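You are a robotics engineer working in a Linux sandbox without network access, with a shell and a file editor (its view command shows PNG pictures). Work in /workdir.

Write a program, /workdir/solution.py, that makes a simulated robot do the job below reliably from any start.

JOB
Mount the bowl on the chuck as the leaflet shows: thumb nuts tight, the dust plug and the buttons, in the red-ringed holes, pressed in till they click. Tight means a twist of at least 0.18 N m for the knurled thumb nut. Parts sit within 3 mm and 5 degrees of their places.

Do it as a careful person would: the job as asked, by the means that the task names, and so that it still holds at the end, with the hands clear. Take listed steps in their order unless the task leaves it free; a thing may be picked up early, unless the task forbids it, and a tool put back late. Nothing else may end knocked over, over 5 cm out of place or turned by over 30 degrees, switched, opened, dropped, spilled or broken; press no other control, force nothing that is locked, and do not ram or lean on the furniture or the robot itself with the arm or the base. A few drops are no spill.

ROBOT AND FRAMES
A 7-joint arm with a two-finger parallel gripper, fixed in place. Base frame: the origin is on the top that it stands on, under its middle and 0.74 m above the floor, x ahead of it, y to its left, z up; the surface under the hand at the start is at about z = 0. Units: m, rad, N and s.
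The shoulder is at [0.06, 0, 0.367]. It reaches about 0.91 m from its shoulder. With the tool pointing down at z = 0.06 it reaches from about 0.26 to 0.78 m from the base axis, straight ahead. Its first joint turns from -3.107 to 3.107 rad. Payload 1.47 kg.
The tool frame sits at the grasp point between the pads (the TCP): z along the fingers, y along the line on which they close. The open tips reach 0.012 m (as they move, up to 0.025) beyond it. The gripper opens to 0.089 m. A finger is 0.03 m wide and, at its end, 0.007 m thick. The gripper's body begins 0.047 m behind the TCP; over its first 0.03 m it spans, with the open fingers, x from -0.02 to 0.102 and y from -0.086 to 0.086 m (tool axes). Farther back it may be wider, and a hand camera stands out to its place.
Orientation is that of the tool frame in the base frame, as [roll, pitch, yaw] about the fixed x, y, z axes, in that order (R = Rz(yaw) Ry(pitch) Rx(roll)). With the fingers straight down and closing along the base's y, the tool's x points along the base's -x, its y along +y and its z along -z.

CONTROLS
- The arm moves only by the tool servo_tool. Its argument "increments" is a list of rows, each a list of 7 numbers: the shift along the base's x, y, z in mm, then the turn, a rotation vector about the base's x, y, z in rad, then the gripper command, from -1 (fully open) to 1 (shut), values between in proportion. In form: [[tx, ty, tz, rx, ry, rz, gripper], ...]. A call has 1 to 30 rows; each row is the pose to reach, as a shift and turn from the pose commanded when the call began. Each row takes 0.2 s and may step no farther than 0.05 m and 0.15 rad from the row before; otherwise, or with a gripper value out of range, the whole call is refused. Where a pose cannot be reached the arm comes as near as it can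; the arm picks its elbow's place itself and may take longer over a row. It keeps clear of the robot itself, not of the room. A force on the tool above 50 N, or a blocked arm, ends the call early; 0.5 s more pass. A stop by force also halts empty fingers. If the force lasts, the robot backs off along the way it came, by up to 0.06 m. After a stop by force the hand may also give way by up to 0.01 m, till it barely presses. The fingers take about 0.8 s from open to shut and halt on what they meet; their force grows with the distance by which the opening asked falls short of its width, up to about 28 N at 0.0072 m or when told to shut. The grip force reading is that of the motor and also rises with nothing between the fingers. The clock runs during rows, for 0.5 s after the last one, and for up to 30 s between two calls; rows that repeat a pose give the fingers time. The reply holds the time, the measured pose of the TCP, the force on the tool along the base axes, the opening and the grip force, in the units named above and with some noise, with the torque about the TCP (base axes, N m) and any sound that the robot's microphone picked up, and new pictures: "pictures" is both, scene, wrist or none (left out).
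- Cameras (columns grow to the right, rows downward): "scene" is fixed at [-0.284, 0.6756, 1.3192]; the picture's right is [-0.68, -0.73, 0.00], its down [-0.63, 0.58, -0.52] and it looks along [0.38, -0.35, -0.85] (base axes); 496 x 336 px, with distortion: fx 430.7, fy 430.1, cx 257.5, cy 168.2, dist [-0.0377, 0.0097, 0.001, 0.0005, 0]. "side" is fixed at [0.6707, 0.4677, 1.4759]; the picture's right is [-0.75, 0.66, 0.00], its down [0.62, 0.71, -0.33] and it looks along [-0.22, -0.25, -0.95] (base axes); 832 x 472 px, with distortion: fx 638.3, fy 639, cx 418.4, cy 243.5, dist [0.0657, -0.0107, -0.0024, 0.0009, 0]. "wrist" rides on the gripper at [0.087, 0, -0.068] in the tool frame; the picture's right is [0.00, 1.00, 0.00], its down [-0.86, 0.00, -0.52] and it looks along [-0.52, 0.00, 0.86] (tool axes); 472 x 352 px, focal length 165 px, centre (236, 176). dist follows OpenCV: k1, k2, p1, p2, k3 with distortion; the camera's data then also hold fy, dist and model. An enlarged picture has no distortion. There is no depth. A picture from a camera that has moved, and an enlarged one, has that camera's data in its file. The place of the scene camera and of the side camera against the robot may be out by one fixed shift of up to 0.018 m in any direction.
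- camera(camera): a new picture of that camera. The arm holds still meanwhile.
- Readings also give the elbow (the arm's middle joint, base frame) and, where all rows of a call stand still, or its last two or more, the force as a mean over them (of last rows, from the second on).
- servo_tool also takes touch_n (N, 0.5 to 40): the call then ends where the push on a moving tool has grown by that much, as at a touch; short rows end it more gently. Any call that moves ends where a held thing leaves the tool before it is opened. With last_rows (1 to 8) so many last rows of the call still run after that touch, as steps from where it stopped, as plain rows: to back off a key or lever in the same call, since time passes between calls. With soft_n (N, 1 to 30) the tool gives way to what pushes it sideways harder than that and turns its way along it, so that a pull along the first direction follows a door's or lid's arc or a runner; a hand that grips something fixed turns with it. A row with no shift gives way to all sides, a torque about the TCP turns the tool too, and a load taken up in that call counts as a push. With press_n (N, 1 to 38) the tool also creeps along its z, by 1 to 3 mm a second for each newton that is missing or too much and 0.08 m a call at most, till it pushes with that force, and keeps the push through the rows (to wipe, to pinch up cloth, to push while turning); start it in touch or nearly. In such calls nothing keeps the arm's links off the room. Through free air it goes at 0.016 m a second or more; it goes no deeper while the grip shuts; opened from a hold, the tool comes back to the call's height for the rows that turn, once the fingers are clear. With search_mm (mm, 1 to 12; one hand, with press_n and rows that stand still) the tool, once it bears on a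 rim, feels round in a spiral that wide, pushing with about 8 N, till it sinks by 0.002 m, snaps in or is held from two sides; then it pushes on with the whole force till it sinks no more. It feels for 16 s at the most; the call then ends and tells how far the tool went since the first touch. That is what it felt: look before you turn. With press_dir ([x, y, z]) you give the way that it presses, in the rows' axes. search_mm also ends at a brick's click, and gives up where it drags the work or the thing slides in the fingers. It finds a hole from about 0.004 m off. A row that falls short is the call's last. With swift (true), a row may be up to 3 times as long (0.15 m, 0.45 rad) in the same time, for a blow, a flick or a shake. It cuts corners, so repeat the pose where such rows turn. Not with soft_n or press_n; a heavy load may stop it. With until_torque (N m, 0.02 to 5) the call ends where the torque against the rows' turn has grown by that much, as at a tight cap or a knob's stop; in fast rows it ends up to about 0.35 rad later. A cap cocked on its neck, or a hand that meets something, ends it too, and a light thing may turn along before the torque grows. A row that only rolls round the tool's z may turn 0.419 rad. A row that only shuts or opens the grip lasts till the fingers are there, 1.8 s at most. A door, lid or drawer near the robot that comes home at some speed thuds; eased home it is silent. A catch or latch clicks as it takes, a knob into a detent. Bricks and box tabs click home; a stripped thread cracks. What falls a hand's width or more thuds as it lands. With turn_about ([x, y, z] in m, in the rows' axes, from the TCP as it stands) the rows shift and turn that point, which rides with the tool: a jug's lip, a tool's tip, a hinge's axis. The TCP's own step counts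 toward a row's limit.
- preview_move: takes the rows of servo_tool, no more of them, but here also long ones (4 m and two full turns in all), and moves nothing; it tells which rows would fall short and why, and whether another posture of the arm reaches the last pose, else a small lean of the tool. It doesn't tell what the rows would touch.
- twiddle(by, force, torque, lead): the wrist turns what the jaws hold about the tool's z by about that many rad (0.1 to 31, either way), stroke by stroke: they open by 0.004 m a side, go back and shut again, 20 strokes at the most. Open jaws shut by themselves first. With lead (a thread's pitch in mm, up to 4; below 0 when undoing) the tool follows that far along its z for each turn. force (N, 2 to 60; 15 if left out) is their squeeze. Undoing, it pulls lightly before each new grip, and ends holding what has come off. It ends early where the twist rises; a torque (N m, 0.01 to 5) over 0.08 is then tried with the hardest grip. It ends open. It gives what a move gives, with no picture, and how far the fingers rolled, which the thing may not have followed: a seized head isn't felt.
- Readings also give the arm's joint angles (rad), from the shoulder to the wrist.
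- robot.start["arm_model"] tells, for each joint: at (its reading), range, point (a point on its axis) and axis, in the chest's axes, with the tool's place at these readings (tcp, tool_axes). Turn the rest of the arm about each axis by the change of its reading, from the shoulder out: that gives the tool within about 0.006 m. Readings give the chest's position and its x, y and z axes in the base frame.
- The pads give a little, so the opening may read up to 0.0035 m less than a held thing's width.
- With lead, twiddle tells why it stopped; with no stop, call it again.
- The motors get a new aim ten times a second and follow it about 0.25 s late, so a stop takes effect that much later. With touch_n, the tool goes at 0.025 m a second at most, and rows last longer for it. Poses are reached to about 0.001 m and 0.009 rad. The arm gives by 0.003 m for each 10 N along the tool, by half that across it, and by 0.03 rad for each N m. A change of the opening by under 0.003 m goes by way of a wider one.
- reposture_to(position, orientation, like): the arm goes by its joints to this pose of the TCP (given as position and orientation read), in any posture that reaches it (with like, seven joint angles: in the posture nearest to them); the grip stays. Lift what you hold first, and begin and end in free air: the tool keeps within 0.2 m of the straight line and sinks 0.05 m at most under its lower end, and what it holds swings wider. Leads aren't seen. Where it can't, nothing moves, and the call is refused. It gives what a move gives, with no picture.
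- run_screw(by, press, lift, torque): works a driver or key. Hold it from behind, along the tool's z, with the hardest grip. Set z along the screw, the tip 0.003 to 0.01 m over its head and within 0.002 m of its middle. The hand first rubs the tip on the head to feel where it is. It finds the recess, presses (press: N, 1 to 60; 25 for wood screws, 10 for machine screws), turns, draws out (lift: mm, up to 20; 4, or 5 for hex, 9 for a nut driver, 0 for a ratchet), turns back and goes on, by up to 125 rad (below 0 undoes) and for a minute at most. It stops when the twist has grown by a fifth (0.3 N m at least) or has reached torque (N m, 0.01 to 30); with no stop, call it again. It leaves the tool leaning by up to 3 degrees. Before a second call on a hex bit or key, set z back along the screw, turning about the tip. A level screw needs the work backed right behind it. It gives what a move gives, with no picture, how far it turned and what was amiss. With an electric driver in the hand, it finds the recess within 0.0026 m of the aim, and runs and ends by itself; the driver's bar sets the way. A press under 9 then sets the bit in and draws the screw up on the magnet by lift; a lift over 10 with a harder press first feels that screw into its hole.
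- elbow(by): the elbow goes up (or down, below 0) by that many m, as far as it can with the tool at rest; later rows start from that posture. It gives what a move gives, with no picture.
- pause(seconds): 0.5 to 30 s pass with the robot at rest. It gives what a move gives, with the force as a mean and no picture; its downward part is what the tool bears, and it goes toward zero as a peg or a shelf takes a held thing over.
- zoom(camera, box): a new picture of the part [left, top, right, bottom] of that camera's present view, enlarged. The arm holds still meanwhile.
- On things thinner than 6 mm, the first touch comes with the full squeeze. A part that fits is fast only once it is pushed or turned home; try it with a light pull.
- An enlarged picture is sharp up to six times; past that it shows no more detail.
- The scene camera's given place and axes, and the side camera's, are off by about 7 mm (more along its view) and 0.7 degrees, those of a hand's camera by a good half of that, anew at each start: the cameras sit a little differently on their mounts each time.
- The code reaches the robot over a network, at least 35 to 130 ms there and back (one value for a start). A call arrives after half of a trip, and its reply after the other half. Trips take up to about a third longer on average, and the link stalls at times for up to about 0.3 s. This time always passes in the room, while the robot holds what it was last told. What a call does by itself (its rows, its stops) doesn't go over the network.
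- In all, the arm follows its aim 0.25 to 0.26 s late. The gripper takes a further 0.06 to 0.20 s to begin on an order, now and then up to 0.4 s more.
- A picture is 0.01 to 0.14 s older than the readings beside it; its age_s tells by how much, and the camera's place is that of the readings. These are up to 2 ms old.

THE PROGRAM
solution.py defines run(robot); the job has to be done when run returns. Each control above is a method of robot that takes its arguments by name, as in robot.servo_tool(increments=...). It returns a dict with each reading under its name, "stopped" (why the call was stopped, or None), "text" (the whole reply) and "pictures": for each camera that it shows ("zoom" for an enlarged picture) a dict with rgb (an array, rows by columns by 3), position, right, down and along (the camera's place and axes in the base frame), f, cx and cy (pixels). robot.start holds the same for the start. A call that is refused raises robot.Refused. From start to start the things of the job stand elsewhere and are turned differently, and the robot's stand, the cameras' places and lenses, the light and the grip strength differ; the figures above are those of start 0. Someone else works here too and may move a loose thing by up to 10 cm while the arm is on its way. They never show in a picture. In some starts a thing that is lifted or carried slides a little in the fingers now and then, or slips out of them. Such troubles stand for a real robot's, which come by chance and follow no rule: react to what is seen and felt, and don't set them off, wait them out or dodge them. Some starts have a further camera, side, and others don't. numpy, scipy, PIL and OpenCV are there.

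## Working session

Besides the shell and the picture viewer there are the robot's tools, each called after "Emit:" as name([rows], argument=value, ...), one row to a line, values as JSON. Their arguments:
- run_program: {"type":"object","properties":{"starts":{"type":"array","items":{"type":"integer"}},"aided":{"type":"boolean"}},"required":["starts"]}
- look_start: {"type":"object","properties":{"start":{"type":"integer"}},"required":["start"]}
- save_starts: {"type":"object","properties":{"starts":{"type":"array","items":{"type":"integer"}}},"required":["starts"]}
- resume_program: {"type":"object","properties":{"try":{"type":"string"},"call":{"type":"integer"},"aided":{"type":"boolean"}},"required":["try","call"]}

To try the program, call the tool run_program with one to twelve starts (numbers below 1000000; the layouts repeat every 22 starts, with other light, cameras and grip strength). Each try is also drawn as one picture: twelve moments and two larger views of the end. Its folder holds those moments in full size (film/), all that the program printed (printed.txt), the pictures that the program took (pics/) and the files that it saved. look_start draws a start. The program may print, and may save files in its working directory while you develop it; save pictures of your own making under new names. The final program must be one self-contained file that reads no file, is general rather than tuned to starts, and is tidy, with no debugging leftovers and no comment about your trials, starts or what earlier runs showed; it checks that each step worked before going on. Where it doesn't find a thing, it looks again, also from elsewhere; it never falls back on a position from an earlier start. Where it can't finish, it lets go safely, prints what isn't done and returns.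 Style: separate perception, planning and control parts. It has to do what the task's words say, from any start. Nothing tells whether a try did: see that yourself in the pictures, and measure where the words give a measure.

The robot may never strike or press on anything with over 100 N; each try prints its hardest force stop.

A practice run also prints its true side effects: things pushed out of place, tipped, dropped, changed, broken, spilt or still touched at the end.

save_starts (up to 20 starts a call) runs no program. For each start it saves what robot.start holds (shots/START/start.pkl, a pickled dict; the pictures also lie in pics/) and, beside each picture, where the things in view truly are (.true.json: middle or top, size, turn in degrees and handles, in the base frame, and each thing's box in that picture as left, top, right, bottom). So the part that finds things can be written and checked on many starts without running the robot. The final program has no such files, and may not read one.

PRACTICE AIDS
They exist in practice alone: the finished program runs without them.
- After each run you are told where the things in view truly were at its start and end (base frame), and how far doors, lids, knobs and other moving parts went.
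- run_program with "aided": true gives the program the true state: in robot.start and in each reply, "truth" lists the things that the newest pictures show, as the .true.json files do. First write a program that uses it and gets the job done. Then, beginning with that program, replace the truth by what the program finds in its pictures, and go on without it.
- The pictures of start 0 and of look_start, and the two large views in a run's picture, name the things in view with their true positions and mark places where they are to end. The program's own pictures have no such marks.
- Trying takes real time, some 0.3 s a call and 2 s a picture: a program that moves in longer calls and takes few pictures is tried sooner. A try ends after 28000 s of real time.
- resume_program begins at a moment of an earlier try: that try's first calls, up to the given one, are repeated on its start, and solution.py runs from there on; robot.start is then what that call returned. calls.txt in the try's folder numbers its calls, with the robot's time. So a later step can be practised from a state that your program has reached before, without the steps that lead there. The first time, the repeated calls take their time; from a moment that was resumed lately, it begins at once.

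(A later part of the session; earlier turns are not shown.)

```bash
cd /workdir && cat src/c_plan.py
```

```text
# =============================================================================
# Planning: postures, clearances, routes and grasps
# =============================================================================

class Chain:
    """Forward and inverse kinematics of the arm, for many postures at once."""

    ROLL_JOINTS = [0, 2, 4, 6]

    def __init__(self, start):
        model, chest = start["arm_model"], np.array(start["chest position"])
        self.low, self.high = np.array(model["range"]).T
        self._describe(np.array(model["axis"]), np.array(model["point"]) + chest)
        tool = shift(*(model["tcp"] + chest))
        tool[:3, :3] = Rotation.from_matrix(np.array(model["tool_axes"]).T).as_matrix()
        upright = self.links(-np.array([model["at"]]))[0]
        self._describe(np.einsum("jab,jb->ja", upright[:, :3, :3], self.axes),
                       np.array([apply(link, point) for link, point in zip(upright, self.points)]))
        self.tool = upright[-1] @ tool

    def _describe(self, axes, points):
        self.axes, self.points = axes / np.linalg.norm(axes, axis=1, keepdims=True), points
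        self.cross = np.cross(np.eye(3), self.axes[:, None])

    def links(self, postures):
        """The motion of each link away from the upright posture: (postures, 7, 4, 4)."""
        angle = postures[:, :, None, None]
        turn = np.eye(3) + np.sin(angle) * self.cross + (1 - np.cos(angle)) * (self.cross @ self.cross)
        motion = np.zeros((len(postures), 7, 4, 4))
        motion[..., :3, :3], motion[..., 3, 3] = turn, 1
        motion[..., :3, 3] = self.points - np.einsum("njab,jb->nja", turn, self.points)
        for joint in range(1, 7):
            motion[:, joint] = motion[:, joint - 1] @ motion[:, joint]
        return motion

    def tool_poses(self, postures):
        return self.links(np.atleast_2d(postures))[:, -1] @ self.tool

    def solve(self, goals, seeds):
        """The postures next to the seeds that reach the goal poses, and which of them do."""
        postures = np.array(seeds, float)
        goals = np.broadcast_to(goals, (len(postures), 4, 4))
        busy = np.arange(len(postures))
        for _ in range(45):
            links = self.links(postures[busy])
            tool = links[:, -1] @ self.tool
            turn = Rotation.from_matrix(goals[busy, :3, :3] @ tool[:, :3, :3].transpose(0, 2, 1))
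            error = np.hstack([goals[busy, :3, 3] - tool[:, :3, 3], 0.3 * turn.as_rotvec()])
            axes = np.einsum("njab,jb->nja", links[..., :3, :3], self.axes)
            points = np.einsum("njab,jb->nja", links[..., :3, :3], self.points) + links[..., :3, 3]
            jacobian = np.concatenate([np.cross(axes, tool[:, None, :3, 3] - points), 0.3 * axes], -1)
            gram = jacobian.transpose(0, 2, 1) @ jacobian + 2e-4 * np.eye(6)
            step = (jacobian @ np.linalg.solve(gram, error[..., None]))[..., 0]
            postures[busy] += step / np.maximum(1, np.abs(step).max(1, keepdims=True) / 0.5)
            busy = busy[np.abs(error).max(1) > 2e-4]
            if not len(busy):
                break
        reached = np.ones(len(postures), bool)
        reached[busy] = False
        return postures, reached

    def room_to_limits(self, postures):
        return np.minimum(postures - self.low, self.high - postures).min(-1)

    def postures_for(self, goals, unusual):
        """Postures within the joint ranges that reach the goals, and the goal of each.

        The usual posture has the elbow over the line to the hand and the wrist not turned over."""
        each = 48 if unusual else 1
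        owners = np.repeat(np.arange(len(goals)), each)
        goals = np.asarray(goals)[owners]
        wrist = (goals[:, :2, 3] - 0.25 * goals[:, :2, 2] - ARM_FOOT).T
        lean = 2.2 * (np.linalg.norm(wrist, axis=0) - 0.4)
        seeds = np.zeros((len(goals), 7))
        seeds[:, 0], seeds[:, 1], seeds[:, 3], seeds[:, 5] = bearing(wrist), lean, 2 - np.maximum(lean, 0), 1
        if unusual:
            seeds += np.random.default_rng(0).uniform(-1, 1, seeds.shape) * (1.6, 1.0, 1.5, 0.5, 3.1, 0, 0)
            seeds[:, 5] = np.cos(seeds[:, 4])
        offset = self.tool_poses(seeds)[:, :3, :3].transpose(0, 2, 1) @ goals[:, :3, :3]
        seeds[:, 6] = np.arctan2(offset[:, 1, 0] - offset[:, 0, 1], offset[:, 0, 0] + offset[:, 1, 1])
        postures, reached = self.solve(goals, seeds)
        postures[:, self.ROLL_JOINTS] = wrap(postures[:, self.ROLL_JOINTS])
        keep = reached & (self.room_to_limits(postures) > 0.06) & (np.abs(postures[:, 2]) < 2)
        return postures[keep], owners[keep]


def carried(tools, balls):
    """The centres of balls that ride on the tool, for each of its poses."""
    return balls[:, :3] @ tools[:, :3, :3].transpose(0, 2, 1) + tools[:, None, :3, 3]


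def lowest(tools, balls):
    return (carried(tools, balls)[..., 2] - balls[:, 3]).min(1)


class Space:
    """The solids of the room, and the room that they leave to the hand and the arm."""

    FAR = 0.03
    SHYNESS = 0.012               # the robot keeps this far from its own column

    def __init__(self, chain, solids, walls):
        self.chain, self.solids, self.walls = chain, solids, walls
        self.links = ARM_BALLS[:, 0].astype(int)

    def _gaps(self, centres, radii, solids):
        """Per row of balls, the least distance to the solids and the walls, up to FAR."""
        gaps = np.full(len(centres), self.FAR)
        middle = centres.mean(1)
        extent = (np.sqrt(((centres - middle[:, None]) ** 2) @ np.ones(3)) + radii).max(1) + self.FAR
        bottom = (centres[..., 2] - radii).min(1) - self.FAR
        for solid in solids:
            near = np.nonzero((solid.distance(middle) < extent) & (solid.top > bottom))[0]
            if len(near):
                gaps[near] = np.minimum(gaps[near], (solid.distance(centres[near]) - radii).min(1))
        for normal, offset in self.walls:
            gaps = np.minimum(gaps, (offset - centres[..., :2] @ normal - radii).min(1))
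        return gaps

    def hand_gaps(self, tools, balls):
        """Clearance of balls that ride on the tool from all but the table."""
        return self._gaps(carried(tools, balls), balls[:, 3], self.solids + STAND)

    def arm_gaps(self, postures, balls):
        """Clearance of the arm's links from the room, the stand and the arm itself."""
        links = self.chain.links(postures)
        motion, radii = links[:, self.links], ARM_BALLS[:, 4]
        centres = np.einsum("nkab,kb->nka", motion[..., :3, :3], ARM_BALLS[:, 1:4]) + motion[..., :3, 3]
        moving, inner, outer = self.links >= 1, self.links <= 1, self.links >= 4
        gaps = self._gaps(centres[:, moving], radii[moving] + 0.01, self.solids)
        gaps = np.minimum(gaps, self._gaps(centres[:, moving], radii[moving], STAND[:3] + STAND[4:]))
        gaps = np.minimum(gaps, (centres[..., 2] - radii).min(1) - 0.005)
        tools, coarse = links[:, -1] @ self.chain.tool, balls[balls[:, 3] > 0]
        ends, sizes = np.concatenate([centres[:, outer], carried(tools, coarse)], 1), np.r_[radii[outer], coarse[:, 3]]
        gaps = np.minimum(gaps, self._gaps(ends, sizes + self.SHYNESS, STAND[3:4]))
        apart = np.linalg.norm(ends[:, :, None] - centres[:, None, inner], axis=-1)
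        return np.minimum(gaps, (apart - sizes[:, None] - radii[inner]).min((1, 2)))

    def gaps(self, postures, balls):
        """Clearance of the whole robot, with what it holds."""
        tools = self.chain.tool_poses(postures)
        return np.min([self.hand_gaps(tools, balls), lowest(tools, balls), self.arm_gaps(postures, balls)], 0)


class Router:
    """Finds a way through joint space that keeps the robot clear and the hand low."""

    MARGIN = 0.022
    CEILING = 0.5
    LEVERS = np.array([0.6, 0.6, 0.45, 0.5, 0.3, 0.3, 0.13])

    def __init__(self, space, balls, start, goal):
        self.space, self.chain, self.balls = space, space.chain, balls
        self.ends = np.array([start, goal])
        self.end_gaps = space.gaps(self.ends, balls)

    @classmethod
    def length(cls, first, second):
        return np.linalg.norm((first - second) * cls.LEVERS, axis=-1)

    def is_free(self, first, second):
        """Whether the straight way keeps the margin, which may shrink to that of the route's ends."""
        postures = np.linspace(first, second, int(self.length(first, second) / 0.015) + 2)
        if self.chain.tool_poses(postures)[1:-1, 2, 3].max(initial=0) > self.CEILING:
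            return False
        asked = self.end_gaps - 0.002 + 0.1 * self.length(postures[:, None], self.ends)
        asked = np.minimum(self.MARGIN, asked.min(1))
        return all((self.space.gaps(postures[part], self.balls) >= asked[part]).all()
                   for part in (slice(None, None, -5), slice(None)))

    def find(self):
        """The postures to pass, the goal last; None where there is no way."""
        start, goal = self.ends
        if self.is_free(start, goal):
            return self._split([start, goal])
        drawn_in = [np.array([end[0], -0.45, 0, 2.5, 0, np.pi - 2.05, end[6]]) for end in self.ends]
        for middle, level in itertools.product(([], drawn_in), (0.16, 0.22, 0.3, 0.37)):
            tools = self.chain.tool_poses(self.ends)
            tools[:, 2, 3] = np.maximum(tools[:, 2, 3], level)
            raised, reached = self.chain.solve(tools, self.ends)
            usable = reached & (self.chain.room_to_limits(raised) > 0.02)
            first, last = np.where(usable[:, None], raised, self.ends)
            route = [start, first, *middle, last, goal]
            if all(self.is_free(*leg) for leg in zip(route, route[1:])):
                return self._split(self._shorten(route))
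        route = self._grow_trees()
        return route and self._split(self._shorten(route))

    def _shorten(self, route):
        if len(route) <= 2:
            return route
        ahead = next((i for i in range(len(route) - 1, 1, -1) if self.is_free(route[0], route[i])), 1)
        return [route[0]] + self._shorten(route[ahead:])

    def _split(self, route):
        """The route after its start, in legs on which the tool keeps near the straight line."""
        stops = []
        for first, second in zip(route, route[1:]):
            way = self.chain.tool_poses(np.linspace(first, second, 9))[:, :3, 3]
            stray = np.linalg.norm(way - np.linspace(way[0], way[-1], 9), axis=1).max()
            if stray > 0.12 or way[:, 2].min() < min(way[0, 2], way[-1, 2]) - 0.03:
                stops += self._split([first, (first + second) / 2, second])
            else:
                stops.append(second)
        return stops

    def _grow_trees(self):
        """Grows random trees from both ends till they meet."""
        random = np.random.default_rng(0)
        trees = [[[end]] for end in self.ends]
        for attempt in range(700):
            own, other = trees[attempt % 2], trees[1 - attempt % 2]
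            aim = self.ends[0] + random.random() * (self.ends[1] - self.ends[0])
            aim = aim + random.normal(0, 0.3 + attempt / 700, 7)
            aim = np.clip(aim, self.chain.low + 0.06, self.chain.high - 0.06)
            branch = min(own, key=lambda path: self.length(path[-1], aim))
            aim = branch[-1] + (aim - branch[-1]) * min(1, 0.25 / self.length(branch[-1], aim))
            if self.is_free(branch[-1], aim):
                own.append(branch + [aim])
                meeting = min(other, key=lambda path: self.length(path[-1], aim))
                if self.is_free(aim, meeting[-1]):
                    route = own[-1] + meeting[::-1]
                    return route if attempt % 2 == 0 else route[::-1]
        return None
```

```bash
cd /workdir && cat src/c_plan2.py src/d_arm.py
```

```text
TIP_CLEARANCE = 0.0025
TILTS = (-0.7, -0.5, -0.3, 0, 0.25, 0.5, 0.7, 0.9, 1.05, 1.15)
TONGUE_SITE = shift(0.0415 - JAW_AT)
WING_WIDTH = 0.061
WING_SITES = [shift(0.0905 - JAW_AT, y) @ spin(turn) for y in (-0.033, 0.033) for turn in (np.pi / 2, -np.pi / 2)]


@dataclass(eq=False)
class Hold:
    """A way to hold a part: the tool's pose in the part's frame, and what the part can do from there."""

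    kind: Kind
    tool: np.ndarray
    width: float
    cost: float
    ends: str = "seated"          # or the stance in which it is put back on the table
    hangs: bool = False           # it has tipped in the fingers, by a quarter turn at the most

    def overhang(self):
        """The level vector from the fingertips to the part's far end, in the part's frame."""
        along = np.cross(self.tool[:3, 1], UP)
        reaches = (np.vstack(self.kind.pieces) - (self.tool @ PINCH)[:3, 3]) @ along
        return along * reaches[np.abs(reaches).argmax()]

    def balls(self):
        """Balls that cover the shut hand and the part, in the tool frame."""
        points = np.vstack([piece[::4 if self.kind.is_round else 1] for piece in self.kind.pieces])
        points = np.vstack([points, (points + np.roll(points, 2, 0)) / 2])
        if self.hangs:
            points = np.vstack([points, points * 0.5 - np.linalg.norm(self.overhang()) * UP])
        points = apply(np.linalg.inv(self.tool), points)
        return np.vstack([hand_balls(self.width), np.c_[points, np.full(len(points), 0.0005)]])


def holding_pose(kind, width, lean, rests):
    """The tool's pose in a part's frame, as deep as leaves the fingertips clear of what the part rests on.

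    Rests, the present one first, count in quarter turns from upright: 1 and -1 are lying, 2 is inverted."""
    turned, tip = tool_down(0, lean), tip_reach(width)
    corners = apply(turned, [(-PAD_HALF_WIDTH, 0, tip), (PAD_HALF_WIDTH, 0, tip)])
    tilt = wrap(lean - rests[0] * np.pi / 2)
    pinch = apply(turned, (-0.008 * np.clip(tilt / 0.6, -1, 1) * kind.is_round, 0, tip - 0.008))
    x, z = -pinch[0], kind.waist - pinch[2]
    if 0 in rests:
        z = (TIP_CLEARANCE if any(rests) else kind.tips_at) - corners[:, 2].min()
    if 2 in rests:
        z = kind.height - TIP_CLEARANCE - corners[:, 2].max()
    for side in {1, -1} & set(rests):
        x = side * (kind.radius - TIP_CLEARANCE - (side * corners[:, 0]).max())
    return shift(x, 0, z) @ turned


def holds_to_mount(kind):
    """Holds on an upright part with which it can go to its seat. A jaw is held by its tongue."""
    sites = [(TONGUE_SITE, 0), (TONGUE_SITE @ spin(np.pi), 1.5)] if kind is JAW else [(shift(), 0)]
    return [Hold(kind, site @ holding_pose(kind, kind.width, lean, [0]), kind.width, cost + 2 * abs(lean))
            for site, cost in sites for lean in kind.leans]


def holds_to_turn(kind, stance):
    """Holds with which a fallen part can be put down a quarter turn nearer to upright."""
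    if stance == "upright":
        return []
    ends, steep, flat = ("upright", [1, 0], [-1, 0]) if stance == "lying" else ("lying", [2, 1], [2, -1])
    return [Hold(kind, holding_pose(kind, kind.width, tilt + rest * np.pi / 2, rests), kind.width, cost, ends)
            for tilt in (-0.4, -0.47) for rests, rest, cost in ((steep, steep[0], 0), (flat, flat[1], 1.5))]


def holds_to_move(kind, stance):
    """Holds with which a part can be put elsewhere on the table as it stands."""
    if kind is JAW:
        return [replace(hold, cost=4 + hold.cost / 3, ends=stance) for hold in holds_to_mount(kind)] + [
            Hold(kind, site @ holding_pose(kind, WING_WIDTH, 0, [0]), WING_WIDTH, 5, stance) for site in WING_SITES]
    holds = []
    for rest in {"upright": [0], "lying": [1, -1], "inverted": [2]}[stance]:
        for tilt in TILTS:
            tool = holding_pose(kind, kind.width, tilt + rest * np.pi / 2, [rest])
            offsets = (0, 0.008, -0.008) if abs(tilt) < 0.4 else (0, -0.005 * np.sign(tilt))
            holds += [Hold(kind, tool @ shift(off * np.cos(tilt), 0, off * np.sin(tilt)), kind.width,
                           4 + abs(tilt) + 60 * abs(off), stance) for off in (offsets if kind.topples else [0])]
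    if stance == "lying":
        middle = apply(kind.rest(stance), (0, 0, kind.height / 2))
        endwise = shift(middle[0], 0, tip_reach(kind.height) + TIP_CLEARANCE) @ tool_down(np.pi / 2)
        holds.append(Hold(kind, np.linalg.inv(kind.rest(stance)) @ endwise, kind.height, 6, stance))
    return holds


def holds_to_fetch(kind):
    """Wide holds on the middle of a perched part, however it lies."""
    width, sunk = max(kind.width, kind.height), shift(z=kind.waist - 0.007 - kind.tips_at)
    return [Hold(kind, shift(-back * np.sign(tilt), 0, up) @ sunk @ holding_pose(kind, width, tilt, [0]), width,
                 abs(tilt) + 200 * (up + back), "upright")
            for tilt in TILTS for back, up in ((0, 0), (0, 0.004), (0.005, 0.002))]


@dataclass(eq=False)
class Way:
    """Poses that the tool passes in straight lines: in from free air, to the goal in the middle, and out again."""

    poses: np.ndarray
    cost: float
    hold: Hold = None
    opening: float = FULL_OPENING
    thing: Thing = None           # the part as it stands at the goal
    rolls: bool = False           # the wrist needs room to roll both ways at the goal
    posture: np.ndarray = None    # at the first pose

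    @property
    def goal(self):
        return self.poses[len(self.poses) // 2]


def aimed_at(target, heading, tilt, ray, distance):
    """The tool's pose at which its camera sees the target so far off, `ray` away from the fingers' direction."""
    sight = distance * np.array([-np.sin(ray), 0, np.cos(ray)])
    return shift(*target) @ tool_down(heading, tilt) @ shift(*-(CAMERA_ON_TOOL + sight))


class Planner:
    """Chooses viewpoints, holds and ways that keep the robot clear of the scene."""

    FLOOR = 0.075                 # routes stay above this, as loose things may have been moved
    HOVER, HOVER_ON_CHUCK = 0.10, 0.145
    SHOVE = 0.035

    def __init__(self, chain, scene):
        self.chain, self.scene = chain, scene
        self.spoilt = []          # goals at which something went wrong

    def space(self, without=None, floor=False):
        solids = self.scene.solids(without) + [cylinder(shift(), 1.5, 0, self.FLOOR)] * floor
        return Space(self.chain, solids, self.scene.table.walls())

    def route(self, start, goal, balls):
        return Router(self.space(floor=True), balls, start, goal).find()

    def followable(self, ways, posture, balls, without=None):
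        """The ways that the arm can follow, each with a posture to begin in; the best first."""
        if not ways:
            return []
        space = self.space(without)
        ways = sorted((replace(way, cost=way.cost + self._doubt(way)) for way in ways), key=lambda way: way.cost)
        poses = np.array([way.poses for way in ways])
        usual, unusual = self.chain.postures_for(poses[:, 0], False), self.chain.postures_for(poses[:40, 0], True)
        near, reached = self.chain.solve(poses[:40, 0], np.tile(posture, (len(poses[:40]), 1)))
        firsts = np.vstack([usual[0], unusual[0], near[reached]])
        owners = np.concatenate([usual[1], unusual[1], np.nonzero(reached)[0]])
        if not len(firsts):
            return []
        postures, gaps, room = firsts, np.inf, np.inf
        for step in range(poses.shape[1]):
            postures, reached = self.chain.solve(poses[owners, step], postures)
            gaps = np.minimum(gaps, np.where(reached, space.arm_gaps(postures, balls), -1))
            room = np.minimum(room, np.minimum(self.chain.room_to_limits(postures), postures[:, 3] - 0.45))
        costs = np.array([way.cost for way in ways])[owners] + 0.6 * Router.length(firsts, posture)
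        costs += 50 * np.maximum(0.025 - gaps, 0) + 4 * np.maximum(0.3 - room, 0)
        costs += 0.5 * np.abs(firsts[:, 2]) + 0.3 * np.abs(firsts[:, 4])
        costs += 2 * np.maximum(np.abs(firsts[:, 6]) - 1.2, 0) * np.array([way.rolls for way in ways])[owners]
        order = [index for index in np.argsort(costs) if gaps[index] > 0.003 and room[index] > 0.06]
        return [replace(ways[owners[index]], cost=costs[index], posture=firsts[index]) for index in order]

    def _doubt(self, way):
        """The added cost of a way for its likeness to those that went wrong."""
        gaps = [np.linalg.norm(pose_gap(way.goal, goal), axis=1) for goal in self.spoilt]
        return sum(4 * max(1 - move / 0.03 - turn / 0.8, 0) for move, turn in gaps)

    def viewpoints(self, target, distance, posture, without=None, like=-UP, unlike=None):
        """Poses from which the hand camera sees a point, in a direction near to one and far from another."""
        choices = np.array(list(itertools.product(np.radians(np.arange(0, 360, 24)), (-0.45, 0, 0.35, 0.7, 1.0),
                                                  (0.03, 0.5), distance + np.array([0, 0.08, 0.2]))))
        tools = np.array([aimed_at(target, *choice) for choice in choices])
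        _, tilts, _, distances = choices.T
        sights = (target - (tools @ np.r_[CAMERA_ON_TOOL, 1])[:, :3]) / distances[:, None]
        costs = 5 * (distances - distance) + 0.3 * np.abs(tilts)
        costs += np.arccos(np.clip(sights @ like, -1, 1)) * (3 if like[2] > -1 else 1.5 if unlike is None else 0.3)
        if unlike is not None:
            costs += 6 * np.maximum(0.55 - np.arccos(np.clip(sights @ unlike, -1, 1)), 0)
        along = np.linspace(0.02, distance, 20)
        lines = target - along[:, None] * sights[:, None]
        beside = np.min([solid.distance(lines) for solid in self.scene.solids(without) + STAND], (0, 2))
        costs += 150 * np.maximum(0.02 - beside, 0)
        balls = hand_balls(FULL_OPENING)
        gaps = self.space(floor=True).hand_gaps(tools, balls)
        ways = [Way(tool[None], cost) for tool, cost, gap, free in zip(tools, costs, gaps, beside)
                if gap > 0.015 and free > 0]
        return self.followable(ways, posture, balls)

    def _legs(self, space, goals, balls, sidesteps, height):
        """For each goal, the roomiest way up to free air by one of the sidesteps.

        Gives the ways' poses, their room at the goal and at their tightest, and their costs."""
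        options = []
        for sidestep in sidesteps:
            near, hover = goals.copy(), goals.copy()
            near[:, :3, 3] += sidestep
            hover[:, :3, 3] = near[:, :3, 3] + np.maximum(height - lowest(near, balls), 0.005)[:, None] * UP
            passed = np.concatenate([np.linspace(goals, near, 7), np.linspace(near, hover, 6)[1:]])
            gaps = space.hand_gaps(passed.reshape(-1, 4, 4), balls).reshape(len(passed), -1)
            costs = 200 * np.maximum(0.012 - gaps.min(0), 0) + 10 * np.linalg.norm((near - goals)[:, :2, 3], axis=1)
            options.append((np.stack([goals, near, hover], 1), gaps[0], gaps.min(0), costs))
        best = np.argmin([costs for *_, costs in options], 0), np.arange(len(goals))
        return [np.array(column)[best] for column in zip(*options)]

    def _ways(self, thing, hold, purpose):
        """The ways to a part's place with this hold: to "take" it, to "leave" it there, or to "seat" it."""
        space = self.space(thing)
        turns = [0] if not thing.kind.is_round else [0, np.pi] if thing.stance == "lying" else np.radians(np.arange(0, 360, 15))
        goals = np.array([thing.frame @ spin(turn) @ hold.tool for turn in turns])
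        hand = hand_balls(hold.width + 0.007)
        goals = goals[(space.hand_gaps(goals, hand) > 0.001) & (lowest(goals, hand[hand[:, 3] > 0]) > 0.003)
                      & (goals[:, 2, 2] < -0.2)]
        if not len(goals):
            return []
        outward = np.r_[polar(1, bearing(thing.spot[:2, 3])), 0.3]
        backs = (0.04, 0.08, 0.12) if thing.perched else (0.04, 0.08) if purpose == "take" else ()
        height = self.HOVER_ON_CHUCK if purpose == "seat" or thing.perched else self.HOVER
        loaded, at_goal, tightest, loaded_costs = self._legs(
            space, goals, hold.balls(), [0.04 * UP] + [back * outward for back in backs], height)
        can_carry = tightest > np.minimum(at_goal, 0.002) - 0.001
        if purpose == "seat" or thing.perched:
            loaded_costs, can_carry = 0, True
        ways = {}
        for spare, narrow in ((0.016, 0.0), (0.007, 0.7)):
            opening = hold.width + spare
            empty, _, tightest, costs = self._legs(
                space, goals, hand_balls(opening), [0.04 * UP] + [-back * goals[:, :3, 2] for back in backs], height)
            costs += hold.cost + narrow + 0.3 * loaded_costs
            inward, away = (loaded, empty) if purpose != "take" else (empty, empty if thing.perched else loaded)
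            for index in np.nonzero((tightest > 0.001) & can_carry)[0]:
                if index not in ways or costs[index] < ways[index].cost:
                    ways[index] = Way(np.concatenate([inward[index, :0:-1], away[index]]), costs[index], hold,
                                      opening, thing, rolls=purpose == "seat" and thing.kind is NUT)
        return list(ways.values())

    def _best_ways(self, things, holds, purpose, posture):
        ways = [way for thing in things for hold in holds for way in self._ways(thing, hold, purpose)]
        return self.followable(ways, posture, hand_balls(holds[0].width + 0.016), things[0]) if ways else []

    def free_spots(self, thing):
        """Places in easy reach with much room round them, the best first and well apart."""
        points = self.scene.table.points[::4, ::4].reshape(-1, 3)
        radius = np.linalg.norm(points[:, :2] - ARM_FOOT, axis=1)
        usable = (self.scene.table.inside(points) > 0.12) & (radius > 0.3) & (radius < 0.68)
        points, radius = points[usable], radius[usable]
        room = np.min([solid.distance(points + 0.01 * UP) for solid in self.scene.solids(thing) + STAND], 0)
        room -= thing.kind.radius
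        costs = 30 * np.maximum(0.09 - room, 0) + 4 * np.abs(radius - 0.45)
        costs += np.linalg.norm(points - thing.spot[:3, 3], axis=1) + 10 * (room < 0.02)
        costs += 3 * (np.linalg.norm(points - thing.spot[:3, 3], axis=1) < 0.03) * (thing.failures > 0)
        spots = []
        for _ in range(4):
            spots.append(points[costs.argmin()])
            costs[np.linalg.norm(points - spots[-1], axis=1) < 0.09] = np.inf
        return spots

    def put_down(self, thing, hold, posture):
        """Ways to put a held part on a free spot of the table, if possible so that it is easy to go on from there."""
        turns = [0] if hold.kind.is_round and hold.ends != "lying" else np.radians(np.arange(-125, 126, 25))
        next_holds = holds_to_turn(hold.kind, hold.ends) or holds_to_mount(hold.kind)[:1]
        for choosy, spot in itertools.product((True, False), self.free_spots(thing)):
            outward = shift(*spot) @ spin(bearing(spot[:2] - ARM_FOOT))
            places = [Thing(hold.kind, outward @ spin(turn), hold.ends) for turn in turns]
            if choosy:
                easy = {way.thing for way in self._best_ways(places, next_holds, "take", posture) if way.cost < 3}
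                places = [place for place in places if place in easy]
            ways = self._best_ways(places, [hold], "leave", posture)
            if ways:
                return ways
        return []

    def seat(self, seat, holds, posture):
        return self._best_ways([seat], [hold for hold in holds if not hold.hangs], "seat", posture)

    def take(self, thing, seat, posture):
        """Ways to take a part: straight to its seat if that is easy, else to stand better on the table."""
        if thing.perched:
            return self._best_ways([thing], holds_to_fetch(thing.kind), "take", posture)
        holds = holds_to_turn(thing.kind, thing.stance)
        if seat is not None and thing.stance == "upright":
            costs = {}
            for way in self.seat(seat, holds_to_mount(thing.kind), posture):
                costs.setdefault(way.hold, way.cost)
            holds = [replace(hold, cost=cost - min(costs.values())) for hold, cost in costs.items()]
        ways = self._best_ways([thing], holds, "take", posture)
        if not ways or (ways[0].cost > 5 and not thing.moves):
            ways += self._best_ways([thing], holds_to_move(thing.kind, thing.stance), "take", posture)
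        return sorted(ways, key=lambda way: way.cost)

    def shoves(self, thing, posture):
        """Ways to push a hemmed-in part toward more room with the shut fingertips."""
        space, balls, points = self.space(thing), hand_balls(0), np.vstack(thing.pieces())
        part = np.c_[points[::3], np.zeros(len(points[::3]))]
        ways = []
        for heading in np.radians(np.arange(0, 360, 15)):
            course = shift(*thing.middle[:2]) @ spin(heading)
            stroke = self.SHOVE * course[:3, 0]
            room = space.hand_gaps(np.array([shift(*share * stroke) for share in np.linspace(0, 1, 6)]), part)
            if room.min() < min(room[0], 0.001) - 0.001 or self.scene.table.inside(thing.middle + stroke) < 0.04:
                continue
            behind = apply(np.linalg.inv(course), points)[:, 0].min() - 0.013
            for aside, side, tilt in itertools.product((0, -0.007, 0.007, -0.013, 0.013), (-1, 1), (0, 0.3, 0.6, 0.9)):
                tool = tool_down(side * np.pi / 2, tilt)
                tips = apply(tool, (0, 0, tip_reach(0)))
                start = course @ shift(behind, aside - tips[1], TIP_CLEARANCE - lowest(tool[None], balls)[0]) @ tool
                cost = 100 * (Space.FAR - room[-1]) + 40 * abs(aside) + 0.5 * tilt
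                ways.append(Way(np.array([start, shift(*stroke + 0.005 * course[:3, 0]) @ start]), cost, opening=0.0))
        strokes = np.array([np.linspace(*way.poses, 6) for way in ways]).reshape(-1, 4, 4)
        ways = [way for way, gaps in zip(ways, space.hand_gaps(strokes, balls).reshape(-1, 6)) if gaps.min() > 0.0015]
        if not ways:
            return []
        ends = np.array([way.poses for way in ways]).reshape(-1, 4, 4)
        legs, _, tightest, costs = self._legs(space, ends, balls, [0.04 * UP, -0.06 * ends[:, :3, 2]], self.HOVER)
        return self.followable([
            replace(way, poses=np.concatenate([inward[::-1], away]), cost=way.cost + 0.3 * cost.sum())
            for way, (inward, away), gaps, cost in zip(
                ways, legs.reshape(-1, 2, 3, 4, 4), tightest.reshape(-1, 2), costs.reshape(-1, 2))
            if gaps.min() > 0.001], posture, balls, thing)


# =============================================================================
# Control: the arm's motions, the hand camera, and the steps of the job
# =============================================================================

class Setback(Exception):
    """A step went wrong in a way that calls for a new look and another try."""


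class NoHold(Setback):
    """A part cannot be grasped the way it lies."""


class Stuck(Exception):
    """The job cannot go on."""


class Arm:
    """The robot's controls in terms of tool poses and gripper openings.

    `tool` is the measured pose, and `aim` the commanded one, from which the rows of a call count."""

    def __init__(self, robot):
        self.robot = robot
        self.chain = Chain(robot.start)
        self.asked_opening = FULL_OPENING
        self.clicks = 0
        self.note(robot.start)
        self.aim = self.tool

    def note(self, reply):
        self.tool = pose(reply["position"], Rotation.from_euler("xyz", reply["orientation"]).as_rotvec())
        self.posture = np.array(reply["joint angles"])
        self.opening, self.force = reply["grip_width"], np.linalg.norm(reply["force"])
        self.clicks += any(sound in str(reply.get("heard")) for sound in ("snap", "click"))
        return reply

    def _arrived(self, reply, goal):
        """Notes the reply to a move, and tells whether the tool got to its goal."""
        self.note(reply)
        miss = np.linalg.norm(pose_gap(self.tool, goal)[0])
        self.aim = self.tool if reply["stopped"] or miss > 0.003 else goal
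        return not reply["stopped"] and miss < 0.006

    def _rows(self, tools):
        command = float(np.clip(1 - 2 * self.asked_opening / FULL_OPENING, -1, 1))
        gaps = [pose_gap(self.aim, tool) for tool in tools]
        return [[*map(float, 1000 * move), *map(float, turn), command] for move, turn in gaps]

    def _servo(self, tools, **options):
        return self.robot.servo_tool(increments=self._rows(tools), **options)

    def can_pass(self, tools):
        """Asks the robot whether it can pass these poses, which differ by shifts alone."""
        legs = [np.linspace(first, second, 6)[1:] for first, second in zip([self.aim, *tools], tools)]
        return "would fall short" not in self.robot.preview_move(increments=self._rows(np.concatenate(legs)))["text"]

    def move(self, goal, step=0.03, **options):
        """Moves the tool in a straight line; tells whether it got there without being stopped."""
        start, (move, turn) = self.aim, pose_gap(self.aim, goal)
        count = int(max(np.linalg.norm(move) / step, np.linalg.norm(turn) / 0.12)) + 1
        tools = [pose(start[:3, 3] + share * move, share * turn) @ shift(*-start[:3, 3]) @ start
                 for share in np.arange(1, count + 1) / count]
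        calls = [tools[first:first + 30] for first in range(0, count, 30)]
        return all(self._arrived(self._servo(rows, **options), rows[-1]) for rows in calls)

    def rise_to(self, height, step=0.01):
        return self.tool[2, 3] > height or self.move(shift(z=height - self.tool[2, 3]) @ self.aim, step)

    def swing(self, posture, halvings=3):
        """Goes to a posture by the joints, in shorter legs if need be; tells whether it got there."""
        tool = self.chain.tool_poses(posture)[0]
        angles = Rotation.from_matrix(tool[:3, :3]).as_euler("xyz")
        try:
            reply = self.robot.reposture_to(position=tool[:3, 3].tolist(), orientation=angles.tolist(),
                                            like=posture.tolist())
        except self.robot.Refused:
            if not halvings:
                return self.move(tool)
            return all(self.swing(stop, halvings - 1) for stop in ((self.posture + posture) / 2, posture))
        return self._arrived(reply, tool)

    def open_to(self, opening):
        if opening != self.asked_opening:
            self.asked_opening = opening
            self.note(self._servo([self.aim] * (1 if opening else 2)))

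    def shut(self):
        self.open_to(0.0)

    def holds(self, width):
        return width - 0.0045 < self.opening < width + 0.002

    def feel_for_hole(self, force, search_mm):
        """Feels round in a spiral till what the tool holds sinks, and presses that down."""
        self.note(self._servo([self.aim] * 5, press_n=force, press_dir=[0, 0, -1], search_mm=search_mm))
        self.aim = self.tool

    def twiddle(self, lead, torque):
        """Turns what is between the fingers clockwise for a while.

        Gives the twist at which it would turn no farther: 0 if it still turns, None if the arm gave up."""
        stopped = self.note(self.robot.twiddle(by=31, lead=1000 * lead, torque=torque))["stopped"]
        self.aim, self.asked_opening = self.tool, self.opening
        if not stopped:
            return 0.0
        slipped_at = re.search(r"at about ([\d.]+) N m", stopped)
        return float(slipped_at[1]) if slipped_at else torque if "torque" in stopped else None


class Eye:
    """The hand camera. Its pose is reckoned from the tool's, and corrected by its seat on the hand."""

    def __init__(self, robot, arm):
        self.robot, self.arm = robot, arm
        self.lens = View(robot.start["pictures"]["wrist"])
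        self.mount = np.linalg.inv(arm.tool) @ self.lens.given
        self.seat = np.eye(4)

    def _take(self, centre, zoom):
        half = self.lens.size / 2 / zoom
        centre = np.clip(centre, half, self.lens.size - half)
        reply = self.robot.zoom(camera="wrist", box=np.r_[centre - half, centre + half].tolist())
        view = View(reply["pictures"]["zoom"], self.lens)
        view.given = self.arm.tool @ self.mount
        view.hand = [apply(self.arm.tool, piece) for piece in hand_pieces(self.arm.opening)]
        return self.corrected(view)

    def corrected(self, view):
        return view.place(view.given @ self.seat)

    def halves(self):
        """The two halves of the view ahead of the fingers."""
        return [self._take((x, 0), 1.68) for x in (0, self.lens.size[0])]

    def close_up(self, point, radius):
        """A picture that just shows this much round a point."""
        frame = self.arm.tool @ self.mount @ self.seat
        distance = np.linalg.norm(point - frame[:3, 3])
        zoom = self.lens.size[1] / 2 / self.lens.focal[0] * distance / radius
        return self._take(self.lens.project(point, frame), np.clip(zoom, 1, 6))
```

```bash
cd /workdir && sed -n 1,290p src/e_job.py
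```

```text
class Handler:
    """Looks for parts, takes them and puts them down."""

    SURVEY_HEIGHT = 0.34

    def __init__(self, robot):
        self.arm = Arm(robot)
        self.eye = Eye(robot, self.arm)
        self.start_views = [View(picture) for picture in robot.start["pictures"].values()]
        self.scene = Scene(TableMap(self.start_views), [cylinder(shift(), 1.5, 0, 0.27)])
        self.planner = Planner(self.arm.chain, self.scene)
        self.chuck = None
        self.hold = None          # on the part in the fingers
        self.taken = None         # that part as it last stood, till it is let go where it was meant to be

    # Getting about

    def travel(self, ways):
        """Goes to the beginning of the best way that can be got to and followed, and gives that way, or None."""
        arm, tried, blocked = self.arm, [], []
        for way in ways:
            if len(tried) == 8 or len(blocked) == 2:
                break
            if (any(Router.length(way.posture, posture) < 0.15 for posture in tried)
                    or any(np.abs(way.poses[0] - tool).max() < 0.4 for tool in blocked)):
                continue
            tried.append(way.posture)
            opening = min(arm.asked_opening, way.opening)
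            balls = self.hold.balls() if self.hold else hand_balls(opening)
            route = self.planner.route(arm.posture, way.posture, balls)
            if not route:
                continue
            arm.open_to(opening)
            if not self.follow(route):
                blocked.append(way.poses[0])
                continue
            if not self.hold:
                arm.open_to(way.opening)
            if len(way.poses) == 1 or arm.can_pass(way.poses[1:]):
                return way
            self.planner.spoilt.append(way.goal)
        return None

    def follow(self, route):
        """Passes the postures of a route; tells whether it could. Where the hand meets something, it goes back."""
        for posture in route:
            last = self.arm.posture
            arrived = self.arm.swing(posture)
            self.check_grip()
            if self.arm.force > 8:
                self.arm.swing(last)
                return False
            if not arrived:
                return False
        return True

    def check_grip(self):
        if self.hold and not self.arm.holds(self.hold.width):
            raise Setback(f"the {self.hold.kind.name} is not in the fingers")

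    def go_to(self, tool):
        """Brings the open hand to a pose in free air; tells whether it could."""
        ways = self.planner.followable([Way(tool[None], 0)], self.arm.posture, hand_balls(FULL_OPENING))
        return self.travel(ways) is not None

    def face(self, point, distance, **wishes):
        """Brings the camera to where it sees a point; tells whether it could."""
        return self.travel(self.planner.viewpoints(point, distance, self.arm.posture, **wishes)) is not None

    # Looking

    def survey(self, side=-1):
        """Sweeps the camera round over the table; gives the views."""
        views = []
        for azimuth in np.radians(np.arange(-125, 150, 25)):
            point = ARM_FOOT + polar(0.36, azimuth)
            tool = shift(*point, self.SURVEY_HEIGHT) @ tool_down(azimuth + side * np.pi / 2, 0.15)
            if self.scene.table.inside(point) > -0.03 and self.go_to(tool):
                views += self.eye.halves()
        return views

    def learn_scene(self):
        """Finds the table, the leaflet, the chuck and the loose things; gives the chuck's frame."""
        self.arm.rise_to(self.SURVEY_HEIGHT + 0.01, step=0.03)
        views = []
        for side in (-1, 1):
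            views += self.survey(side)
            table = self.scene.table = TableMap(views)
            for view in self.start_views:
                table.note(view)
            middle, leaflet = find_chuck(views, table), find_leaflet(views, table)
            if middle is None or leaflet is None:
                continue
            self.scene.fixed = leaflet_solids(leaflet) + [cylinder(shift(*middle), BOARD_RADIUS, 0, STUD_TOP)]
            views += self.circle(np.r_[middle, BOARD_TOP])
            fit = calibrate(views, middle)
            if fit is not None:
                chuck, self.eye.seat = fit
                views = [self.eye.corrected(view) for view in views]
                self.scene.table = TableMap(views)
                self.scene.fixed = leaflet_solids(leaflet) + chuck_solids(chuck)
                for view in views:
                    self.scene.note(view)
                return chuck
        raise Stuck("the chuck or the leaflet was not found")

    def circle(self, middle):
        """Views of the chuck with the hand turned many ways."""
        views, outward = [], bearing(middle[:2] - ARM_FOOT)
        for turn, tilt, ray, distance in ((-2.2, 0, 0.15, 0.3), (-1.1, 0.35, 0.15, 0.27), (0, 0, 0.15, 0.28),
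                                          (1.1, -0.2, 0.15, 0.3), (2.2, 0.2, 0.15, 0.3), (2.8, 0, 0.15, 0.25)):
            if self.go_to(aimed_at(middle, outward + turn, tilt, ray, distance)):
                views.append(self.eye.close_up(middle, 0.16))
        return views

    def look_round(self, spot):
        point = np.r_[spot[:2], 0.01]
        if self.face(point, 0.28):
            self.scene.note(self.eye.close_up(point, 0.2))

    def look_at_unseen(self):
        """Looks at the patches of the table that have not been seen bare, one at each step."""
        points, looked = self.scene.table.points, np.zeros_like(self.scene.table.bare)
        for _ in range(12):
            depth = cv2.distanceTransform((self.scene.unseen() & ~looked).astype(np.uint8), cv2.DIST_L2, 3)
            if not depth.any():
                return
            point = points[np.unravel_index(depth.argmax(), depth.shape)]
            looked |= np.linalg.norm(points - point, axis=-1) < 0.07
            yield self.look_round(point)

    def views_of(self, point, radius, without=None):
        """Pictures of a place, each from another side, for as long as they are asked for."""
        sight = None
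        for _ in range(3):
            if self.face(point, 0.12 + radius, without=without, unlike=sight):
                view = self.eye.close_up(point, radius)
                sight = (point - view.position) / np.linalg.norm(point - view.position)
                yield view

    def look_on_top(self, kind, frame, height):
        """Looks for a part that fell onto what stands at the frame; at the chuck, also under the jaws."""
        views = list(self.views_of(apply(frame, (0, 0, height)), 0.15))
        for angle in np.radians(np.arange(22.5, 360, 45)) if frame is self.chuck else ():
            point = apply(frame, (*polar(0.09, angle), 0.035))
            if self.face(point, 0.24, like=frame[:3, :3] @ (*polar(-0.8, angle), -0.6)):
                views.append(self.eye.close_up(point, 0.11))
        found = find_perched(views, kind, self.scene, frame, 0.14)
        if found:
            self.scene.things.append(found)
        else:
            for view in views:
                self.scene.note(view)

    def looks_for(self, kind, trail):
        """Looks in ever less likely places for a part, first along the trail on which it was lost."""
        yield from map(self.look_round, trail) if len(trail) else self.look_at_unseen()
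        for side in (1, -1):
            if kind.topples:
                yield self.look_on_top(kind, self.chuck, 0.125)
            self.scene.table.bare[:] = False
            for view in self.survey(side):
                self.scene.note(view)
            yield
            for board in self.scene.loose(PEG_BOARD) * kind.topples:
                yield self.look_on_top(kind, board.spot, 0.03)
            yield from self.look_at_unseen()

    def search(self, kind, trail=()):
        """Looks for one more part of a kind; tells whether there is one."""
        known = len(self.scene.loose(kind))
        return any(len(self.scene.loose(kind)) > known for _ in self.looks_for(kind, trail))

    def inspect(self, thing):
        """Looks at a part and its neighbours from two sides, and notes just how they stand."""
        if thing.perched:
            return
        kind, middle, wide, close, sight = thing.kind, thing.middle, [], [], None
        for _ in range(2):
            if not self.face(middle, 0.17 + 0.8 * kind.radius, without=thing, unlike=sight):
                break
            wide.append(self.eye.close_up(middle, 0.13 + 0.5 * kind.radius))
            self.scene.note(wide[-1])
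            if thing not in self.scene.things:
                raise Setback(f"the {kind.name} is not where it was")
            close.append(self.eye.close_up(thing.middle, 0.035 + kind.radius))
            sight = (middle - close[-1].position) / np.linalg.norm(middle - close[-1].position)
        if not close:
            raise Setback(f"the {kind.name} cannot be looked at")
        found, match = measure(close, thing, 0.015)
        if match < (0.4 if kind.topples else 0.7):
            self.scene.things.remove(thing)
            raise Setback(f"what was taken for a {kind.name} is none")
        thing.adopt(found)
        for other in self.scene.things:
            if other is not thing and other.blur > 0.0005 and np.linalg.norm(other.middle - thing.middle) < 0.1 + other.kind.radius:
                found, match = measure(wide, other, 0.012, fine=False)
                if match > (0.4 if other.kind.topples else 0.62):
                    other.adopt(found)

    # Taking and leaving

    def take(self, thing, seat):
        """Takes an inspected part, for its seat or to put it down in a better way."""
        if thing.askew and thing.failures < 3:
            raise NoHold(f"the {thing.kind.name} stands askew")
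        arm, ways = self.arm, self.planner.take(thing, seat, self.arm.posture)
        can_leave = functools.cache(lambda hold: hold.ends == "seated" or bool(self.planner.put_down(thing, hold, arm.posture)))
        way = self.travel(way for way in ways if can_leave(way.hold))
        if way is None:
            raise NoHold(f"the {thing.kind.name} cannot be reached")
        hover, near, goal, aside, away = way.poses
        if not thing.perched and bare_share(self.eye.close_up(thing.middle, 0.035 + thing.kind.radius), thing) > 0.3:
            raise Setback(f"the {thing.kind.name} is not where it was")
        arrived = arm.move(near, touch_n=5) and arm.move(goal, 0.005, touch_n=4)
        if not (arrived or thing.perched and np.linalg.norm(pose_gap(arm.tool, goal)[0]) < 0.007):
            arm.move(near, 0.01)
            arm.move(hover)
            self.planner.spoilt.append(goal)
            raise (NoHold if thing.failures % 2 else Setback)(f"the fingers could not get round the {thing.kind.name}")
        arm.shut()
        self.scene.things.remove(thing)
        self.hold, self.taken = replace(way.hold, tool=way.hold.tool @ np.linalg.inv(goal) @ arm.tool), thing
        if not (self.still_holds() if thing.perched else arm.holds(way.hold.width)):
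            self.hold = None
            arm.open_to(way.opening)
        arm.move(aside, 0.005)
        arm.move(away, 0.012)
        if self.hold is None:
            self.planner.spoilt.append(goal)
            raise Setback(f"the fingers did not close on the {thing.kind.name} as they should")
        self.check_grip()

    def jaw_has_slid(self):
        """Looks at a held jaw, and notes how it sits in the fingers if that has changed.

        The other parts hang straight, and how far they sank is felt when they land."""
        if self.hold.kind is not JAW or self.hold.hangs:
            return False
        tool = self.arm.tool
        frame = tool @ np.linalg.inv(self.hold.tool)
        found = jaw_in_hand(self.eye.close_up(frame[:3, 3], 1.1 * JAW.radius + 0.012), tool, frame)
        if found is None:
            self.hold = replace(self.hold, hangs=True)
            self.arm.rise_to(0.22)
            return True
        move, turn = pose_gap(frame, found)
        if np.linalg.norm(move) < 0.0012 and np.linalg.norm(turn) < 0.035:
            return False
        self.hold = replace(self.hold, tool=np.linalg.inv(found) @ tool)
        return True

    def carry(self, plan):
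        """Carries the held part to the beginning of the best of the planned ways; gives that way, or None."""
        self.jaw_has_slid()
        for _ in range(4):
            way = self.travel(plan())
            if way is None or not self.jaw_has_slid():
                break
        return way

    def put_down(self):
        """Puts the held part on a free spot of the table; gives it as it should then stand."""
        arm, thing = self.arm, self.taken
        if self.hold.ends == "seated":
            self.hold = replace(self.hold, ends="upright")
        way = self.carry(lambda: self.planner.put_down(thing, self.hold, arm.posture))
        if way is None:
            raise Stuck(f"there is no way to put the {thing.kind.name} down")
        _, near, goal, aside, away = way.poses
        if self.hold.hangs:
            self.lay_flat(way)
        elif arm.move(near, touch_n=4) and arm.move(shift(z=0.006) @ goal, 0.005, touch_n=3):
            arm.move(shift(z=-0.005) @ goal, 0.0005, touch_n=1.5)
        self.check_grip()
        self.let_go(way.opening)
        moves = thing.moves + (way.thing.stance == thing.stance)
        placed = replace(way.thing, blur=0.002, failures=thing.failures, moves=moves)
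        self.scene.things.append(placed)
        self.taken = None
        arm.move(aside, 0.008)
        arm.move(away)
        return placed

    def lay_flat(self, way):
        """Stands a hanging jaw on its far end and lowers the held end in an arc, so that its top comes up."""
        overhang = 1.05 * way.thing.frame[:3, :3] @ self.hold.overhang()
        for angle in np.radians([0, 20, 40, 60, 75, 90]):
```

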